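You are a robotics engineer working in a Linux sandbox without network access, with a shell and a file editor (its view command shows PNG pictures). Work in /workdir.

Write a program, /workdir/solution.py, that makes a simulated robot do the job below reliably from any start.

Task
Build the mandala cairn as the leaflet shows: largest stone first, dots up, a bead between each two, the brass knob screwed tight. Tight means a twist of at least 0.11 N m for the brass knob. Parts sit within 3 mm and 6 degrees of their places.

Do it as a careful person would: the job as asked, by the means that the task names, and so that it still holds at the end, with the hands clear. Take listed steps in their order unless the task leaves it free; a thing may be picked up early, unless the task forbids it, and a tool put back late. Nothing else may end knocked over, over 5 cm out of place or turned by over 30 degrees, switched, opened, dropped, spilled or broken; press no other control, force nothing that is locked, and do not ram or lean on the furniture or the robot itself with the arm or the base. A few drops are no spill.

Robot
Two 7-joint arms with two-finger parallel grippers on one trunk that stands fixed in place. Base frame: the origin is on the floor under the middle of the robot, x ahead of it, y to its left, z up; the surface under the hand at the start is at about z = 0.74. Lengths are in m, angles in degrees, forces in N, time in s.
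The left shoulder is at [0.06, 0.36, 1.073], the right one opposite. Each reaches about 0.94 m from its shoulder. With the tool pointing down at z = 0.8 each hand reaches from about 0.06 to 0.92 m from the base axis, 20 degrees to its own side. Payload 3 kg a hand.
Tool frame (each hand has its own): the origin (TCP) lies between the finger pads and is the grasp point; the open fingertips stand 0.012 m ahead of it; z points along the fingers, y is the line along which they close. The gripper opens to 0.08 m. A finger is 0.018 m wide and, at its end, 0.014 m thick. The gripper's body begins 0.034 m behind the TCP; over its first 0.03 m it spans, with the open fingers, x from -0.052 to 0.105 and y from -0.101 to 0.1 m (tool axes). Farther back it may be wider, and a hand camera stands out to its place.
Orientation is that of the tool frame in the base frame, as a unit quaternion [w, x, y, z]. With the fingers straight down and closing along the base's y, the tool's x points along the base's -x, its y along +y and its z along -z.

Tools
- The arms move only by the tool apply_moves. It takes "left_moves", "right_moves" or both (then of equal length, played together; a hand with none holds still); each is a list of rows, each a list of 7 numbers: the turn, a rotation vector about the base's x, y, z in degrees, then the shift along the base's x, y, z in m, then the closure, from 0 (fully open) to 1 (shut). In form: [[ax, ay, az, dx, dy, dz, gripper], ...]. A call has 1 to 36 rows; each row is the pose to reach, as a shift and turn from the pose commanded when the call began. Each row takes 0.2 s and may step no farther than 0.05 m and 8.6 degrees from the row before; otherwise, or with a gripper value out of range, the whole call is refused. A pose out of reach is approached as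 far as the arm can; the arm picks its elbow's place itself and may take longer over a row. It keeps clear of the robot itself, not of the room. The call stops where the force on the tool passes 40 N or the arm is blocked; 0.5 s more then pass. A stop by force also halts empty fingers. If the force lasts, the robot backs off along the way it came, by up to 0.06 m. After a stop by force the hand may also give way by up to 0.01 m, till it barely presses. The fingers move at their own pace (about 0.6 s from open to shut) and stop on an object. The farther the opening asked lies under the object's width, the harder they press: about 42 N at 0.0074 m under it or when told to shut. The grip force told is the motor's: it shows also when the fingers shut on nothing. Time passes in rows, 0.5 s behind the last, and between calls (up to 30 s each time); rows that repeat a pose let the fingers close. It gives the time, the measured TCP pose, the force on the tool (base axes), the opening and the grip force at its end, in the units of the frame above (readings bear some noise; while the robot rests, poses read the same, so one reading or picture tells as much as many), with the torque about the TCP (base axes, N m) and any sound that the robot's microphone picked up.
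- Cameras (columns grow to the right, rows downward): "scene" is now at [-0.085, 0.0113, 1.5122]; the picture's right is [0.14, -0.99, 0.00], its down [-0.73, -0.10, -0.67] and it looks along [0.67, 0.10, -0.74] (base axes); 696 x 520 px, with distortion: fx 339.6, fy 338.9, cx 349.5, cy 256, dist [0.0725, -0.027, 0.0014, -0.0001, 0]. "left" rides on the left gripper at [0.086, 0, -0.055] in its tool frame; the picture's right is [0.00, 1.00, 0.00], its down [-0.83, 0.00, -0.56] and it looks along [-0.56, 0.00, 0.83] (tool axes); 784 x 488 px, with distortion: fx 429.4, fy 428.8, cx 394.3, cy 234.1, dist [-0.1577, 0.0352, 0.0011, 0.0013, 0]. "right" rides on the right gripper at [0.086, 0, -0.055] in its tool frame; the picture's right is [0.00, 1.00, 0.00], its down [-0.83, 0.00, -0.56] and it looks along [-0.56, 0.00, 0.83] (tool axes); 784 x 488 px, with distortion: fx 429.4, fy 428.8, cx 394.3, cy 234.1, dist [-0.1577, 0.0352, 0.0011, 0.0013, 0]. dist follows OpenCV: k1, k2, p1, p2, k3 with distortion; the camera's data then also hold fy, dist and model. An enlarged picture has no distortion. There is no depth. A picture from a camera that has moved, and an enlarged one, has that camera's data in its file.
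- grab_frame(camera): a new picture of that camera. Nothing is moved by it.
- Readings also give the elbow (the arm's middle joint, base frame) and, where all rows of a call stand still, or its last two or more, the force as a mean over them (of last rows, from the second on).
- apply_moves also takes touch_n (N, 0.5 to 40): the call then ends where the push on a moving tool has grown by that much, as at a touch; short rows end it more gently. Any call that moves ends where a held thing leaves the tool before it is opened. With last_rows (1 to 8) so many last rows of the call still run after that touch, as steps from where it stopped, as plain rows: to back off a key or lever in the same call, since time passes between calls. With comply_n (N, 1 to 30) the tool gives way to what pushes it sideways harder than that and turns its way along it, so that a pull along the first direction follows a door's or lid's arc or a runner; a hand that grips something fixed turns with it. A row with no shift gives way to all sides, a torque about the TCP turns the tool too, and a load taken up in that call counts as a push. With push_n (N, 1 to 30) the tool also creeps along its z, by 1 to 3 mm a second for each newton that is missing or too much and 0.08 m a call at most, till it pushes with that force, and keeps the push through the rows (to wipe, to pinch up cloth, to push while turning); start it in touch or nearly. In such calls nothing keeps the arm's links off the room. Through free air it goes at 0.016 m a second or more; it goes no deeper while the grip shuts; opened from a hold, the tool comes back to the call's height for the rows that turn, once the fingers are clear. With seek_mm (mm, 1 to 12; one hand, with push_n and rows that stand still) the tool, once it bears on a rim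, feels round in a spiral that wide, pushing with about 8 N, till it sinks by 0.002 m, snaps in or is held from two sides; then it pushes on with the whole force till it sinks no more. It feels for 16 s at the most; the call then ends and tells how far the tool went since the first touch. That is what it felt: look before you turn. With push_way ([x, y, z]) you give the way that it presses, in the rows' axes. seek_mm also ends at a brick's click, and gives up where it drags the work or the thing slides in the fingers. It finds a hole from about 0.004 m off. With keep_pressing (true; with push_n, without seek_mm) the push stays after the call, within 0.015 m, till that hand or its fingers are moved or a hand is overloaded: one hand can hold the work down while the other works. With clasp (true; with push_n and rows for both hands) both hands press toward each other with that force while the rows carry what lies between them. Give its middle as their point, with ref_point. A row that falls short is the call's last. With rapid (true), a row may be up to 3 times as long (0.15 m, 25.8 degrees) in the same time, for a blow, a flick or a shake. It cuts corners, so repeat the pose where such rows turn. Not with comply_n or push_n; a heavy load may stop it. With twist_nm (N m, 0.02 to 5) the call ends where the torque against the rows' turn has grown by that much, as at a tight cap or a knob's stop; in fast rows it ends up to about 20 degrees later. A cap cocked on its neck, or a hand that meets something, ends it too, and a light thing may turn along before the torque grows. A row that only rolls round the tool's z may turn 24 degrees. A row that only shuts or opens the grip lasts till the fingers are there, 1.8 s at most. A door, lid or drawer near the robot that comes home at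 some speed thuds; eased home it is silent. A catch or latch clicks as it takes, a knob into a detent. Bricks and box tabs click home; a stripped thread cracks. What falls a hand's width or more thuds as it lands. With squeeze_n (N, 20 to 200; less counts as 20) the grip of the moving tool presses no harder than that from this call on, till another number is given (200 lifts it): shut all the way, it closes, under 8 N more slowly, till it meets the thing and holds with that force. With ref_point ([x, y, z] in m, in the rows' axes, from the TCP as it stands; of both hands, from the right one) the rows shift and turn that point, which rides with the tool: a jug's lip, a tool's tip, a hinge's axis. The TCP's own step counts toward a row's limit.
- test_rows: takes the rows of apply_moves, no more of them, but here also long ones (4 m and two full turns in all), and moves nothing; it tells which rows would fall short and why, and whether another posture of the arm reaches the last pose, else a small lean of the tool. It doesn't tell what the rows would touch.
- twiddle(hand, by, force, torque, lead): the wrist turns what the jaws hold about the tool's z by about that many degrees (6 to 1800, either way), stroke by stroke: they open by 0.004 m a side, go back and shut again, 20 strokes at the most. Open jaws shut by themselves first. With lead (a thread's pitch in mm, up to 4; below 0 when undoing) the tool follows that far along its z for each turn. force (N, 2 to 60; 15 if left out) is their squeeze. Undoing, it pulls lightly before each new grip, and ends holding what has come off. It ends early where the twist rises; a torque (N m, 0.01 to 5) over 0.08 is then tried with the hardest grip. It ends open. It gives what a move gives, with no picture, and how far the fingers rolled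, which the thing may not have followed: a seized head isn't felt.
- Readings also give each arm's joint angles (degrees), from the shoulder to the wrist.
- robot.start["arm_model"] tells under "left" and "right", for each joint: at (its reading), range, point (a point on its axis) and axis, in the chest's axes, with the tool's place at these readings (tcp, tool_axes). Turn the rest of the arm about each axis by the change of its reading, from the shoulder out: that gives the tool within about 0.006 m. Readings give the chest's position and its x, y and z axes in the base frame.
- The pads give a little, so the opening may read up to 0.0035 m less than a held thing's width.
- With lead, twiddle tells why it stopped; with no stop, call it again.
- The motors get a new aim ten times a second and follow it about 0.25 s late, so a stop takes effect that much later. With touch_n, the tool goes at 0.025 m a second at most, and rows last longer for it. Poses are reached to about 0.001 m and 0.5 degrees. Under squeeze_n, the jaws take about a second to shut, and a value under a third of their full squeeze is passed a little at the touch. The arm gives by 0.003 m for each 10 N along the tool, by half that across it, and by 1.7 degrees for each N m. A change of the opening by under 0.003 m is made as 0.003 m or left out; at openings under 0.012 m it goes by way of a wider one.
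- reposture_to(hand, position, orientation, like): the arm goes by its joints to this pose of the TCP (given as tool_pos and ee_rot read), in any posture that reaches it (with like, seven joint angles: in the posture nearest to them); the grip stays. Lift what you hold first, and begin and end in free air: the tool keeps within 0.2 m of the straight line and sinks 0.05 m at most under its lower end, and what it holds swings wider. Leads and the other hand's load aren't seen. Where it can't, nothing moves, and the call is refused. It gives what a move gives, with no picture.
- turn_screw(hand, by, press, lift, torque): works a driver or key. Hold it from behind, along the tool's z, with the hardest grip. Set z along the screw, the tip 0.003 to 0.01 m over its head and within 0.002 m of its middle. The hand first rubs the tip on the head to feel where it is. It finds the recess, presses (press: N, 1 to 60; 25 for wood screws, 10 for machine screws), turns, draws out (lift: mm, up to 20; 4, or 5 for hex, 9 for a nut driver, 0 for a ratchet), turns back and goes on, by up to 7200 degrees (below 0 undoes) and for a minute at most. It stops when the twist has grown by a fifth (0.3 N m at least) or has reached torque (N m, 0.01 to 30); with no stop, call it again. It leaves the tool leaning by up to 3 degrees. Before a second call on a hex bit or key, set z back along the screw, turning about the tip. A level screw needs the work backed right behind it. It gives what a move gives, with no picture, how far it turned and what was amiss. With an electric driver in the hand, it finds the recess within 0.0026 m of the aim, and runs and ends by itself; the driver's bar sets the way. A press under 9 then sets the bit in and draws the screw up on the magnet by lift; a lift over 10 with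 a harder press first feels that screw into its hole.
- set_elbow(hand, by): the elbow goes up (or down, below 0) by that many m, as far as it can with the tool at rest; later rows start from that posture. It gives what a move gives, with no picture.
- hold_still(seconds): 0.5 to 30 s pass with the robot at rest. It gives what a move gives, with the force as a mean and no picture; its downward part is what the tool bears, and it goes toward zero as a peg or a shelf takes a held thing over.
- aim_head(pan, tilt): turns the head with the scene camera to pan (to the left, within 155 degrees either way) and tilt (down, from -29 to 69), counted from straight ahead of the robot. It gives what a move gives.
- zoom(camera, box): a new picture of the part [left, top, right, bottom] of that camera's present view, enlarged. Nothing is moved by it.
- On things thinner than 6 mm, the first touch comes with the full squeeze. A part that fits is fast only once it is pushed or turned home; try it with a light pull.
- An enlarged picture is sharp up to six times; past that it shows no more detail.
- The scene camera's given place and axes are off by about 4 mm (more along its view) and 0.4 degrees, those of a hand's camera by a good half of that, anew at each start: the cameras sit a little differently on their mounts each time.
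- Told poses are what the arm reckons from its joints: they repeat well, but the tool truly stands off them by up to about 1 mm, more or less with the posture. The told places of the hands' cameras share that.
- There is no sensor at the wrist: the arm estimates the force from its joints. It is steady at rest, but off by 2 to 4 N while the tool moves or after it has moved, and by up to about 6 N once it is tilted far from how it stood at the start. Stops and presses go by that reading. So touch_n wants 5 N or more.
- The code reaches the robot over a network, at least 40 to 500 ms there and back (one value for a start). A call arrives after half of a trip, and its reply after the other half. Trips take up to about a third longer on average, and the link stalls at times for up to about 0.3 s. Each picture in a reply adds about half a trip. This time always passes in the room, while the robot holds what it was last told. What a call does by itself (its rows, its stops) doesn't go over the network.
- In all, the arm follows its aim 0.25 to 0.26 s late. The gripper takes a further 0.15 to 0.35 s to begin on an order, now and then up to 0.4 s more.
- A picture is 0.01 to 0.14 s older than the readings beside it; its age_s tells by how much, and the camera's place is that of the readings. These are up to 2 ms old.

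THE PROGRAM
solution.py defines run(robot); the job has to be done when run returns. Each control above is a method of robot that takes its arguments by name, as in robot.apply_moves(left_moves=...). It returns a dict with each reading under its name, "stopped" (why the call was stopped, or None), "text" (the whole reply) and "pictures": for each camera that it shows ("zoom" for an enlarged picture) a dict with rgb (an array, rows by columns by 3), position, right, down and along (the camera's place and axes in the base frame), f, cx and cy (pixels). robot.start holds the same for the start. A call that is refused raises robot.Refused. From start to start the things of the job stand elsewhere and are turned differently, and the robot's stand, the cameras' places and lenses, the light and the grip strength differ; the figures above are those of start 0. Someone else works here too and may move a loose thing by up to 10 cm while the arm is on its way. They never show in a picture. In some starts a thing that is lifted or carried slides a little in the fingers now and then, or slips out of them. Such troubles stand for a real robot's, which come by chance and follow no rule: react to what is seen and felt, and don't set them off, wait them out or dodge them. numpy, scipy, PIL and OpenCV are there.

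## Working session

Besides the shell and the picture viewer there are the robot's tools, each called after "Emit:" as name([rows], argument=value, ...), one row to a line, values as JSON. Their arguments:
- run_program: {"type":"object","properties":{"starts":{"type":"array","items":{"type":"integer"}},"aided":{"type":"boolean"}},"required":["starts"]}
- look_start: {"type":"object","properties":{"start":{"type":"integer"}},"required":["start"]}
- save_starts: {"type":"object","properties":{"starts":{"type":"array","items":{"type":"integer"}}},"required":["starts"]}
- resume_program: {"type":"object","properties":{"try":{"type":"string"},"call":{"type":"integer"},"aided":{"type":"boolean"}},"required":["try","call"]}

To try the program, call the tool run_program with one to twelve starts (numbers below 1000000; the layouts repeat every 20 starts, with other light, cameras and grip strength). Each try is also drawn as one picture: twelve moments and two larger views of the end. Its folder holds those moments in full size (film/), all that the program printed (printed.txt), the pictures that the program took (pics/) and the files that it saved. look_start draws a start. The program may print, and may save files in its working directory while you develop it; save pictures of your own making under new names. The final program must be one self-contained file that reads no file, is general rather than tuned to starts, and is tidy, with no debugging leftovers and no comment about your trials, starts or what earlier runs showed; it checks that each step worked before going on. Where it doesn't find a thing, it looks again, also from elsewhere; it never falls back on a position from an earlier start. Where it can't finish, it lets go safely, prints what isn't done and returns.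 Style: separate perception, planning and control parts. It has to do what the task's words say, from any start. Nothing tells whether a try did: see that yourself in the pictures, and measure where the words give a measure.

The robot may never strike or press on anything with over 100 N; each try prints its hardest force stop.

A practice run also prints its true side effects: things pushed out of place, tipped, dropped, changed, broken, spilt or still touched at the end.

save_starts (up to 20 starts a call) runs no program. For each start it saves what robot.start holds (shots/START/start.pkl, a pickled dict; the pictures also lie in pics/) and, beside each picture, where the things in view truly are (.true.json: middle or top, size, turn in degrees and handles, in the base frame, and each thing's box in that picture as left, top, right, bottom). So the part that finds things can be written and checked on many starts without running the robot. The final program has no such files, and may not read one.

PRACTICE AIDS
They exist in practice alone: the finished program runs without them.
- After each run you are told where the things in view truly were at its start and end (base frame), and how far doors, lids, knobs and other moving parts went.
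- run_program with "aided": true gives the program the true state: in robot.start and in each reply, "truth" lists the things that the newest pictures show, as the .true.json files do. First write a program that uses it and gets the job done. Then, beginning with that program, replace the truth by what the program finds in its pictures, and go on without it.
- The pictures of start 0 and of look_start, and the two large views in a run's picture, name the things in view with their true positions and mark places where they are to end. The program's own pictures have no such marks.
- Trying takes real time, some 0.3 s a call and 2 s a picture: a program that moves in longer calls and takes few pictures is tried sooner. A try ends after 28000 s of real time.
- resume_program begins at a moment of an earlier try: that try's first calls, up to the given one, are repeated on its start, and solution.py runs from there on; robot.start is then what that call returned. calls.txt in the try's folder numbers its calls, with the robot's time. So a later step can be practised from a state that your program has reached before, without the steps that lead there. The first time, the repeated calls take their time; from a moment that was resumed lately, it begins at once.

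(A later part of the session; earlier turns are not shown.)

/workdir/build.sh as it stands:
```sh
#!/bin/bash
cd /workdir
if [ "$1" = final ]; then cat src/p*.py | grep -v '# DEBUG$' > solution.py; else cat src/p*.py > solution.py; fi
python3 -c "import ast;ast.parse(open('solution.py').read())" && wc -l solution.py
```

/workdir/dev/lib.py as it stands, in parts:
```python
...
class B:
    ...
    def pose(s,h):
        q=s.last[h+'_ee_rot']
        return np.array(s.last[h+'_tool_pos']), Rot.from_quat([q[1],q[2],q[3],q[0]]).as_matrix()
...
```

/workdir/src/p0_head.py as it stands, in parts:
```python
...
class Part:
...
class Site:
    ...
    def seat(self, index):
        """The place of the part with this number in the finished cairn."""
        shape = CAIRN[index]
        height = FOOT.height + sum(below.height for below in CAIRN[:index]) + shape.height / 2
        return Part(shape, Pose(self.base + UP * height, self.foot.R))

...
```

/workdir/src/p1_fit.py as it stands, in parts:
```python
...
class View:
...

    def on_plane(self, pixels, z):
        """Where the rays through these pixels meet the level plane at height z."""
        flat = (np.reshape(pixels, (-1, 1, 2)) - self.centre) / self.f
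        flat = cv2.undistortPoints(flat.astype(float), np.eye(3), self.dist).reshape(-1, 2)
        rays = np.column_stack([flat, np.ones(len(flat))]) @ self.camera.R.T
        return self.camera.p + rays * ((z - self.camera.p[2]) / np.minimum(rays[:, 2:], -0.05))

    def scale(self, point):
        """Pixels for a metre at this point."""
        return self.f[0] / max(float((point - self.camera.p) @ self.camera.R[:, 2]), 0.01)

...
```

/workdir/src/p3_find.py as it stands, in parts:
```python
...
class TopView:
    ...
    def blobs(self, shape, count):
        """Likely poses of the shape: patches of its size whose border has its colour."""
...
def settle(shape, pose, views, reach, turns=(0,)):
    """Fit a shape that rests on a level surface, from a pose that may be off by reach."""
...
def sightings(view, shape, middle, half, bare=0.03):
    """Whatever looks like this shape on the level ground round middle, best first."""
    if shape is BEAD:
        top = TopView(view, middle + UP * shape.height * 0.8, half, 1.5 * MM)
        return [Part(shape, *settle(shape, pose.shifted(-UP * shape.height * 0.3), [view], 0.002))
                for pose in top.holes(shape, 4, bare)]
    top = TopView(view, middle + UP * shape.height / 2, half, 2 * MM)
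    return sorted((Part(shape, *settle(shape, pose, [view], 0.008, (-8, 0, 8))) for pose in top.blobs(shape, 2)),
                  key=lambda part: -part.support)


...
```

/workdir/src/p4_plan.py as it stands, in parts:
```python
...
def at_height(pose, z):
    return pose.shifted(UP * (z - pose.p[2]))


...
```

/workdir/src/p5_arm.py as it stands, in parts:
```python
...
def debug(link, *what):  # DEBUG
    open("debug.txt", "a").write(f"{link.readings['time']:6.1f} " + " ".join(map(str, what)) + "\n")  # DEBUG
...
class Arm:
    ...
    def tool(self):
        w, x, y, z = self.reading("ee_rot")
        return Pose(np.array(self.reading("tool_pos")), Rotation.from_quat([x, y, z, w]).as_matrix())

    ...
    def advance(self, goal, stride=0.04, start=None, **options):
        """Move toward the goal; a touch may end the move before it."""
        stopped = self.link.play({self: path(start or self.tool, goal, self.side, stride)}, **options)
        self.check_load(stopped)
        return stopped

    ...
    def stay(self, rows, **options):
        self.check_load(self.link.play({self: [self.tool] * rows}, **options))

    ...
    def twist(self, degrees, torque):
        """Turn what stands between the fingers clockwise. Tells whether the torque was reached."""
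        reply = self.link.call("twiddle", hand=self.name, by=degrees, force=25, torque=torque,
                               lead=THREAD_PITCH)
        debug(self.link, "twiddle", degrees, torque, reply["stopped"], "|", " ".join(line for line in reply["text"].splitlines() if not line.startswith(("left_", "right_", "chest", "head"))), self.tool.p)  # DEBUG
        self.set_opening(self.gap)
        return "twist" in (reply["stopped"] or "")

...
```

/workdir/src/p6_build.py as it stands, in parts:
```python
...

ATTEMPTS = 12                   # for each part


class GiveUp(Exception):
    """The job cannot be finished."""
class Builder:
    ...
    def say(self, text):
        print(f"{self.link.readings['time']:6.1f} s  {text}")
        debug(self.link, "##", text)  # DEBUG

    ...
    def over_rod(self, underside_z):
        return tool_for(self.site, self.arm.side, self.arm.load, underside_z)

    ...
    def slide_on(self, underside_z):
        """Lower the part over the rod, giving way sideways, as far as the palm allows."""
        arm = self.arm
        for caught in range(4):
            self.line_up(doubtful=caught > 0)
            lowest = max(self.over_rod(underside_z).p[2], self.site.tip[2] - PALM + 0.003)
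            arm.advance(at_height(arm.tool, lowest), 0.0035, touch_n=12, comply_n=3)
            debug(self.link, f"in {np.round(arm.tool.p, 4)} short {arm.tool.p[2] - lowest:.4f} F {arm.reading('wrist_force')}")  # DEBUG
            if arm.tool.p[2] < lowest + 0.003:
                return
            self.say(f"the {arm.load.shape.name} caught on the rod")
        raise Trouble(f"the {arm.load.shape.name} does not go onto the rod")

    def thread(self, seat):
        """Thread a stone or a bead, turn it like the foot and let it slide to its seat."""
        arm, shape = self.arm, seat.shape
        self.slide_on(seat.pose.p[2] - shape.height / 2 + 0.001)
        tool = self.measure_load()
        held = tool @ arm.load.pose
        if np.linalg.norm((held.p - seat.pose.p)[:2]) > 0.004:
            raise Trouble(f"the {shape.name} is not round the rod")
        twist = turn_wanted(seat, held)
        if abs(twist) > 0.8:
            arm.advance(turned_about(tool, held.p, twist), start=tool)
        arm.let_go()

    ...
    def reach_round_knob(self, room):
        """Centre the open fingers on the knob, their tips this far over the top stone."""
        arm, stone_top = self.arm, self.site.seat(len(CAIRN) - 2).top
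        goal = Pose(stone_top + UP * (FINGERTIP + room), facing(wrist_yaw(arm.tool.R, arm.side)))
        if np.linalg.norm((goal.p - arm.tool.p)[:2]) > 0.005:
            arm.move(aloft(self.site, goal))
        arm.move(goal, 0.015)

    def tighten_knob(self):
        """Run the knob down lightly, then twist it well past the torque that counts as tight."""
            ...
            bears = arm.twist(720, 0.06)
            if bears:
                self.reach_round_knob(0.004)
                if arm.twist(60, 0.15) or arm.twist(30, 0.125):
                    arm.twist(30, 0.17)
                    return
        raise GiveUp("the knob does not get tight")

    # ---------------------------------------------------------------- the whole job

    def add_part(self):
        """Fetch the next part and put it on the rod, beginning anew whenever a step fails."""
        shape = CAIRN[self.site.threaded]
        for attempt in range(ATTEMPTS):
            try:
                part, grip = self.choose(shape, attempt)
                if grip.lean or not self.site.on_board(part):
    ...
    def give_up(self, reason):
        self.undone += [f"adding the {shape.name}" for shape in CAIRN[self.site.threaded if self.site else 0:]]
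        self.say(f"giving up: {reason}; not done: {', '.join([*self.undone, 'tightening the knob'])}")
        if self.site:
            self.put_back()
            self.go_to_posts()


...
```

Emit:
resume_program(try="024_start2000", call=130)

```text
start 2000: the program ran to its end; ended at 212 s after 1 calls; force stops 0; side effects: cairn purple is still touched; cairn foot is still touched; picture: runs/026_start2000/film.png
truly, at the start (base frame, m): drilled blue stone middle [0.544, 0.307, 0.759], turned 136.0 degrees; wooden bead middle [0.653, 0.299, 0.756], turned -90.0 degrees; drilled teal stone middle [0.643, -0.171, 0.758], turned 10.0 degrees; wooden bead middle [0.633, -0.079, 0.756], turned -136.0 degrees; drilled purple stone middle [0.643, 0.389, 0.758], turned 5.0 degrees; wooden bead middle [0.543, 0.389, 0.756], turned -90.0 degrees; drilled red stone middle [0.553, -0.081, 0.757], turned -10.0 degrees; brass knob middle [0.543, -0.171, 0.762], turned -90.0 degrees; cairn foot middle [0.613, 0.109, 0.827], turned -90.0 degrees; cairn work board middle [0.593, 0.109, 0.744], turned -90.0 degrees
truly, at the end (base frame, m): drilled blue stone middle [0.614, 0.108, 0.787], turned 89.0 degrees; wooden bead middle [0.653, 0.299, 0.756], turned -90.0 degrees; drilled teal stone middle [0.613, 0.108, 0.82], turned 90.0 degrees; wooden bead middle [0.613, 0.108, 0.837], turned -102.0 degrees; drilled purple stone middle [0.613, 0.108, 0.867], turned -92.0 degrees; drilled red stone middle [0.553, -0.081, 0.757], turned -10.0 degrees; brass knob middle [0.543, -0.171, 0.762], turned -90.0 degrees; cairn foot middle [0.613, 0.108, 0.827], turned -91.0 degrees; cairn work board middle [0.593, 0.109, 0.744], turned -90.0 degrees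; cairn leaflet middle [0.903, 0.19, 0.873], turned -85.0 degrees
left [0.6128, 0.1123, 0.9021] [0.4, -0.9, 0.6] 0.0416
time: 211.4
left joints allow a turn about the tool's z of: [170.0, -220.0]
the left tool went since the first touch: [0.0, -0.0016, -0.031]
stopped in row 2 (left hand): it sank and bears again, or is held from two sides; the commanded pose is now the measured one
[0.6128, 0.1107, 0.8711] [0.3, -0.6, 0.8] 0.0416
```

Emit:
resume_program(try="024_start2002", call=73)

```text
start 2002: the program ran to its end; ended at 127 s after 1 calls; force stops 0; side effects: cairn teal is still touched; cairn foot is still touched; picture: runs/027_start2002/film.png
truly, at the start (base frame, m): drilled blue stone middle [0.503, 0.199, 0.759], turned -15.0 degrees; wooden bead middle [0.622, 0.185, 0.756], turned 180.0 degrees; drilled teal stone middle [0.593, -0.271, 0.758], turned 10.0 degrees; wooden bead middle [0.603, -0.181, 0.756], turned -90.0 degrees; drilled purple stone middle [0.593, 0.289, 0.758], turned 5.0 degrees; wooden bead middle [0.493, 0.289, 0.756], turned -90.0 degrees; drilled red stone middle [0.516, -0.162, 0.757], turned -63.0 degrees; brass knob middle [0.493, -0.271, 0.762], turned -90.0 degrees; cairn foot middle [0.563, 0.009, 0.827], turned -90.0 degrees; cairn work board middle [0.543, 0.009, 0.744], turned -90.0 degrees; cairn leaflet middle [0.865, -0.012, 0.873], turned -96.0 degrees
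truly, at the end (base frame, m): drilled blue stone middle [0.561, 0.007, 0.787], turned -90.0 degrees; wooden bead middle [0.622, 0.185, 0.756], turned 180.0 degrees; drilled teal stone middle [0.561, 0.007, 0.859], turned 90.0 degrees; wooden bead middle [0.603, -0.181, 0.756], turned -90.0 degrees; drilled purple stone middle [0.593, 0.289, 0.758], turned 5.0 degrees; wooden bead middle [0.561, 0.007, 0.804], turned -118.0 degrees; drilled red stone middle [0.516, -0.162, 0.757], turned -63.0 degrees; brass knob middle [0.493, -0.271, 0.762], turned -90.0 degrees; cairn foot middle [0.561, 0.007, 0.827], turned -90.0 degrees; cairn work board middle [0.543, 0.009, 0.744], turned -90.0 degrees; cairn leaflet middle [0.865, -0.012, 0.873], turned -96.0 degrees
right [0.5642, 0.0099, 0.9109] [-0.2, 0.5, -2.7] 0.0481
time: 127.3
right joints allow a turn about the tool's z of: [210.0, -190.0]
the right tool went since the first touch: [-0.0023, -0.0028, 0.0]
stopped in row 2 (right hand): it sank and bears again, or is held from two sides; the commanded pose is now the measured one
[0.5621, 0.0072, 0.872] [1.5, 0.4, -0.9] 0.0481
```

```bash
cd /workdir && python3 - <<'E'
def sub(path, old, new):
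    s=open(path).read(); assert s.count(old)==1,(path,old,s.count(old)); open(path,'w').write(s.replace(old,new))
p6='src/p6_build.py'
sub(p6,'''            if arm.tool.p[2] < lowest + 0.003:
                return
''','''            if lowest + 0.003 < arm.tool.p[2] < self.over_rod(self.site.tip[2] - 0.01).p[2]:
                self.say(f"the {arm.load.shape.name} sits on the shoulder where the thread ends")
                arm.stay(2, push_n=5, seek_mm=2)
                debug(self.link, f"sought {np.round(arm.tool.p, 4)} short {arm.tool.p[2] - lowest:.4f}", self.link.readings["stopped"])  # DEBUG
                arm.advance(at_height(arm.tool, max(arm.tool.p[2], lowest)))
            if arm.tool.p[2] < lowest + 0.003:
                return
''')
sub(p6,"(held.p - seat.pose.p)[:2]) > 0.004:","(held.p - seat.pose.p)[:2]) > 0.007:")
E
tail -12 runs/024_start2003/calls.txt; cat > solution.py <<'E'
import numpy as np
def run(robot):
    def knob(r):
        return [(t.get("turn"), t) for t in r["truth"] if "knob" in str(t)][:1]
    def tq():
        r = robot.hold_still(seconds=1.0)
        return np.round(r["right_wrist_torque"], 3), r["right_joint angles"][6]
    print(knob(robot.grab_frame(camera="right")))
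    print("open", tq())
    robot.apply_moves(right_moves=[[0, 0, 0, 0, 0, 0, 1]] * 6, squeeze_n=200)
    print("shut", tq())
    for by in [-0.25] * 8 + [-0.5] * 4:
        robot.apply_moves(right_moves=[[0, 0, by, 0, 0, 0, 1]] * 2)
        t = tq()
        r = robot.grab_frame(camera="right")
        print(by, t, [(x.get("name"), {k: v for k, v in x.items() if "turn" in k}) for x in r["truth"] if "knob" in str(x.get("name")) or "foot" in str(x.get("name"))])
    robot.apply_moves(right_moves=[[0, 0, 0, 0, 0, 0, 0.4]] * 4)
    print("open", tq())
E
```

```text
197 350.4 s twiddle
198 351.5 s apply_moves
199 416.9 s twiddle
200 417.9 s apply_moves
201 488.8 s twiddle
202 489.8 s apply_moves
203 502.5 s twiddle
204 514.9 s twiddle
205 516.1 s apply_moves
206 517.8 s apply_moves
207 517.9 s grab_frame
208 521.0 s apply_moves
```

Emit:
resume_program(try="024_start2003", call=204, aided=true)

```text
start 2003: the program ran to its end; ended at 558 s after 42 calls; force stops 0; side effects: none; picture: runs/028_start2003/film.png
truly, at the start (base frame, m): drilled blue stone middle [0.553, 0.249, 0.759], turned -15.0 degrees; wooden bead middle [0.64, 0.231, 0.756], turned -136.0 degrees; drilled teal stone middle [0.643, -0.221, 0.758], turned 10.0 degrees; wooden bead middle [0.653, -0.131, 0.756], turned -90.0 degrees; drilled purple stone middle [0.643, 0.339, 0.758], turned 5.0 degrees; wooden bead middle [0.528, 0.324, 0.756], turned -109.0 degrees; drilled red stone middle [0.553, -0.131, 0.757], turned -10.0 degrees; brass knob middle [0.535, -0.234, 0.762], turned -32.0 degrees; cairn foot middle [0.613, 0.059, 0.827], turned -90.0 degrees; cairn work board middle [0.593, 0.059, 0.744], turned -90.0 degrees; cairn leaflet middle [0.884, 0.09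, 0.873], turned -94.0 degrees
truly, at the end (base frame, m): drilled blue stone middle [0.613, 0.059, 0.787], turned -90.0 degrees; wooden bead middle [0.613, 0.059, 0.869], turned -174.0 degrees; drilled teal stone middle [0.613, 0.059, 0.82], turned 89.0 degrees; wooden bead middle [0.613, 0.059, 0.837], turned -66.0 degrees; drilled purple stone middle [0.613, 0.059, 0.853], turned -92.0 degrees; wooden bead middle [0.613, 0.06, 0.804], turned -145.0 degrees; drilled red stone middle [0.613, 0.059, 0.884], turned 88.0 degrees; brass knob middle [0.613, 0.059, 0.905], turned -15.0 degrees; cairn foot middle [0.613, 0.059, 0.827], turned -90.0 degrees; cairn work board middle [0.593, 0.059, 0.744], turned -90.0 degrees; cairn leaflet middle [0.884, 0.09, 0.873], turned -94.0 degrees
[(None, {'name': 'brass knob', 'centre': [0.613, 0.059, 0.905], 'size': [0.025, 0.025, 0.026], 'yaw': -11.0, 'tilt': 0, 'foot_top_z': [0.893, 0.918]})]
open (array([ 0.03, -0.09,  0.01]), -20.2)
shut (array([ 0.06, -0.11,  0.  ]), -20.2)
-0.25 (array([ 0.04, -0.11,  0.02]), -20.2) [('brass knob', {}), ('cairn foot', {})]
-0.25 (array([ 0.04, -0.1 ,  0.01]), -20.2) [('brass knob', {}), ('cairn foot', {})]
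-0.25 (array([ 0.04, -0.08,  0.04]), -19.8) [('brass knob', {}), ('cairn foot', {})]
-0.25 (array([-0.01, -0.15,  0.03]), -19.4) [('brass knob', {}), ('cairn foot', {})]
-0.25 (array([-0.02, -0.16,  0.03]), -19.4) [('brass knob', {}), ('cairn foot', {})]
-0.25 (array([ 0.01, -0.16,  0.04]), -19.0) [('brass knob', {}), ('cairn foot', {})]
-0.25 (array([-0.01, -0.15,  0.03]), -19.0) [('brass knob', {}), ('cairn foot', {})]
-0.25 (array([-0.01, -0.14,  0.02]), -18.6) [('brass knob', {}), ('cairn foot', {})]
-0.5 (array([ 0.02, -0.15,  0.02]), -18.2) [('brass knob', {}), ('cairn foot', {})]
-0.5 (array([-0.01, -0.14,  0.03]), -17.8) [('brass knob', {}), ('cairn foot', {})]
-0.5 (array([ 0.  , -0.16,  0.03]), -17.3) [('brass knob', {}), ('cairn foot', {})]
-0.5 (array([-0.01, -0.16,  0.01]), -16.9) [('brass knob', {}), ('cairn foot', {})]
open (array([ 0.04, -0.11,  0.  ]), -16.7)
```

```bash
cd /workdir && cat > solution.py <<'E'
import numpy as np
def run(robot):
    def state():
        r = robot.grab_frame(camera="right")
        return " ".join(f"{x['name'].split()[-2][:4]}:{x['yaw']:.0f}" for x in r["truth"] if any(k in x["name"] for k in ("knob", "foot", "stone")))
    def tq():
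        r = robot.hold_still(seconds=1.0)
        return r["right_wrist_torque"][2], r["right_joint angles"][6]
    print("open", tq(), state())
    r = robot.apply_moves(right_moves=[[0, 0, 0, 0, 0, 0, 1]] * 6, squeeze_n=200)
    print("shut", tq(), r["right_gripper_force"], r["right_finger_gap"])
    for by in [-3] * 16:
        r = robot.apply_moves(right_moves=[[0, 0, by, 0, 0, 0, 1]] * 2)
        print(by, r["right_wrist_torque"][2], tq(), state())
    robot.apply_moves(right_moves=[[0, 0, 0, 0, 0, 0, 0.4]] * 4)
    print("open", tq(), state())
E
```

```text
(no output)
```

Emit:
resume_program(try="024_start2003", call=204, aided=true)

```text
start 2003: the program ran to its end; ended at 569 s after 55 calls; force stops 0; side effects: none; picture: runs/029_start2003/film.png
truly, at the start (base frame, m): drilled blue stone middle [0.553, 0.249, 0.759], turned -15.0 degrees; wooden bead middle [0.64, 0.231, 0.756], turned -136.0 degrees; drilled teal stone middle [0.643, -0.221, 0.758], turned 10.0 degrees; wooden bead middle [0.653, -0.131, 0.756], turned -90.0 degrees; drilled purple stone middle [0.643, 0.339, 0.758], turned 5.0 degrees; wooden bead middle [0.528, 0.324, 0.756], turned -109.0 degrees; drilled red stone middle [0.553, -0.131, 0.757], turned -10.0 degrees; brass knob middle [0.535, -0.234, 0.762], turned -32.0 degrees; cairn foot middle [0.613, 0.059, 0.827], turned -90.0 degrees; cairn work board middle [0.593, 0.059, 0.744], turned -90.0 degrees; cairn leaflet middle [0.884, 0.09, 0.873], turned -94.0 degrees
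truly, at the end (base frame, m): drilled blue stone middle [0.613, 0.059, 0.787], turned -91.0 degrees; wooden bead middle [0.613, 0.059, 0.869], turned 178.0 degrees; drilled teal stone middle [0.612, 0.059, 0.82], turned 85.0 degrees; wooden bead middle [0.613, 0.059, 0.837], turned -71.0 degrees; drilled purple stone middle [0.613, 0.059, 0.853], turned -99.0 degrees; drilled red stone middle [0.613, 0.059, 0.884], turned 79.0 degrees; brass knob middle [0.613, 0.059, 0.905], turned -31.0 degrees; cairn foot middle [0.613, 0.059, 0.827], turned -91.0 degrees; cairn work board middle [0.593, 0.059, 0.744], turned -90.0 degrees; cairn leaflet middle [0.884, 0.09, 0.873], turned -94.0 degrees
open (0.01, -20.2) blue:-90 teal:90 purp:-90 red:92 bras:-11 cair:-90
shut (0.0, -20.2) 32.3 0.0239
-3 0.06 (0.03, -17.8) blue:-90 teal:90 purp:-90 red:91 bras:-13 cair:-90
-3 0.12 (0.08, -14.9) blue:-90 teal:89 purp:-91 red:90 bras:-16 cair:-90
-3 0.07 (0.02, -12.2) blue:-90 teal:89 purp:-92 red:88 bras:-19 cair:-90
-3 0.14 (0.08, -9.4) blue:-90 teal:89 purp:-93 red:87 bras:-21 cair:-90
-3 0.2 (0.09, -6.6) blue:-91 teal:88 purp:-94 red:86 bras:-24 cair:-91
-3 0.17 (0.07, -3.8) blue:-91 teal:87 purp:-95 red:84 bras:-25 cair:-91
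-3 0.16 (0.09, -1.1) blue:-91 teal:87 purp:-96 red:83 bras:-26 cair:-91
-3 0.27 (0.21, 1.8) blue:-91 teal:87 purp:-96 red:82 bras:-27 cair:-91
-3 0.25 (0.17, 4.5) blue:-91 teal:86 purp:-97 red:82 bras:-28 cair:-91
-3 0.14 (0.09, 7.2) blue:-91 teal:86 purp:-97 red:81 bras:-29 cair:-91
-3 0.17 (0.15, 9.9) blue:-91 teal:86 purp:-98 red:80 bras:-29 cair:-91
-3 0.2 (0.09, 12.7) blue:-91 teal:86 purp:-98 red:80 bras:-30 cair:-91
-3 0.08 (0.01, 15.8) blue:-91 teal:85 purp:-98 red:79 bras:-30 cair:-91
-3 0.2 (0.16, 18.4) blue:-91 teal:85 purp:-99 red:79 bras:-30 cair:-91
-3 0.11 (-0.02, 21.1) blue:-91 teal:85 purp:-99 red:79 bras:-31 cair:-91
-3 0.11 (0.16, 23.9) blue:-91 teal:85 purp:-99 red:79 bras:-31 cair:-91
open (0.06, 23.9) blue:-91 teal:85 purp:-99 red:79 bras:-31 cair:-91
```

```bash
cd /workdir && cat > solution.py <<'E'
import numpy as np
def run(robot):
    def state():
        r = robot.grab_frame(camera="right")
        return " ".join(f"{x['name'].split()[-2][:4]}:{x['yaw']:.0f}" for x in r["truth"] if any(k in x["name"] for k in ("knob", "foot", "stone")))
    def text(r):
        return " ".join(l for l in r["text"].splitlines() if not l.startswith(("left", "right_", "chest", "head")))
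    print("start", state(), robot.start["right_joint angles"][6])
    for by, torque in ((60, 0.15), (30, 0.17), (30, 0.2), (30, 0.25), (30, 0.3), (30, 0.4)):
        r = robot.twiddle(hand="right", by=by, force=25, torque=torque, lead=1.25)
        print(by, torque, text(r), r["right_wrist_torque"], r["right_joint angles"][6], state())
E
```

```text
(no output)
```

Emit:
resume_program(try="024_start2003", call=202, aided=true)

```text
start 2003: the program ran to its end; ended at 561 s after 13 calls; force stops 0; side effects: none; picture: runs/030_start2003/film.png
truly, at the start (base frame, m): drilled blue stone middle [0.553, 0.249, 0.759], turned -15.0 degrees; wooden bead middle [0.64, 0.231, 0.756], turned -136.0 degrees; drilled teal stone middle [0.643, -0.221, 0.758], turned 10.0 degrees; wooden bead middle [0.653, -0.131, 0.756], turned -90.0 degrees; drilled purple stone middle [0.643, 0.339, 0.758], turned 5.0 degrees; wooden bead middle [0.528, 0.324, 0.756], turned -109.0 degrees; drilled red stone middle [0.553, -0.131, 0.757], turned -10.0 degrees; brass knob middle [0.535, -0.234, 0.762], turned -32.0 degrees; cairn foot middle [0.613, 0.059, 0.827], turned -90.0 degrees; cairn work board middle [0.593, 0.059, 0.744], turned -90.0 degrees; cairn leaflet middle [0.884, 0.09, 0.873], turned -94.0 degrees
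truly, at the end (base frame, m): drilled blue stone middle [0.613, 0.059, 0.787], turned -90.0 degrees; wooden bead middle [0.613, 0.059, 0.869], turned -174.0 degrees; drilled teal stone middle [0.613, 0.059, 0.82], turned 89.0 degrees; wooden bead middle [0.613, 0.059, 0.837], turned -66.0 degrees; drilled purple stone middle [0.613, 0.059, 0.853], turned -92.0 degrees; wooden bead middle [0.613, 0.059, 0.804], turned -145.0 degrees; drilled red stone middle [0.613, 0.059, 0.884], turned 88.0 degrees; brass knob middle [0.613, 0.059, 0.905], turned -23.0 degrees; cairn foot middle [0.613, 0.059, 0.827], turned -90.0 degrees; cairn work board middle [0.593, 0.059, 0.744], turned -90.0 degrees; cairn leaflet middle [0.884, 0.09, 0.873], turned -94.0 degrees
start blue:-90 teal:91 purp:-89 red:93 bras:2 cair:-90 -31.1
60 0.15 time: 502.6 fingers rolled: 2.0 strokes: 2 stopped: the twist at the wrist rose to the torque asked for [0.21, -0.17, -0.11] -22.7 blue:-90 teal:90 purp:-89 red:92 bras:-8 cair:-90
30 0.17 time: 515.2 fingers rolled: 1.0 strokes: 2 stopped: the twist at the wrist rose to the torque asked for [0.1, -0.1, 0.04] -21.7 blue:-90 teal:90 purp:-90 red:92 bras:-9 cair:-90
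30 0.2 time: 528.2 fingers rolled: 2.0 strokes: 2 stopped: the twist at the wrist rose to the torque asked for [0.14, -0.19, -0.04] -19.9 blue:-90 teal:90 purp:-90 red:92 bras:-11 cair:-90
30 0.25 time: 540.9 fingers rolled: 1.0 strokes: 2 stopped: the twist at the wrist rose to the torque asked for [0.32, -0.21, 0.09] -15.1 blue:-90 teal:90 purp:-90 red:91 bras:-16 cair:-90
30 0.3 time: 553.7 fingers rolled: 1.0 strokes: 2 stopped: the twist at the wrist rose to the torque asked for [0.27, -0.06, 0.01] -10.9 blue:-90 teal:90 purp:-91 red:90 bras:-21 cair:-90
30 0.4 time: 560.3 fingers rolled: 30.0 strokes: 1 [0.19, 0.08, 0.04] 16.8 blue:-90 teal:89 purp:-92 red:88 bras:-23 cair:-90
```

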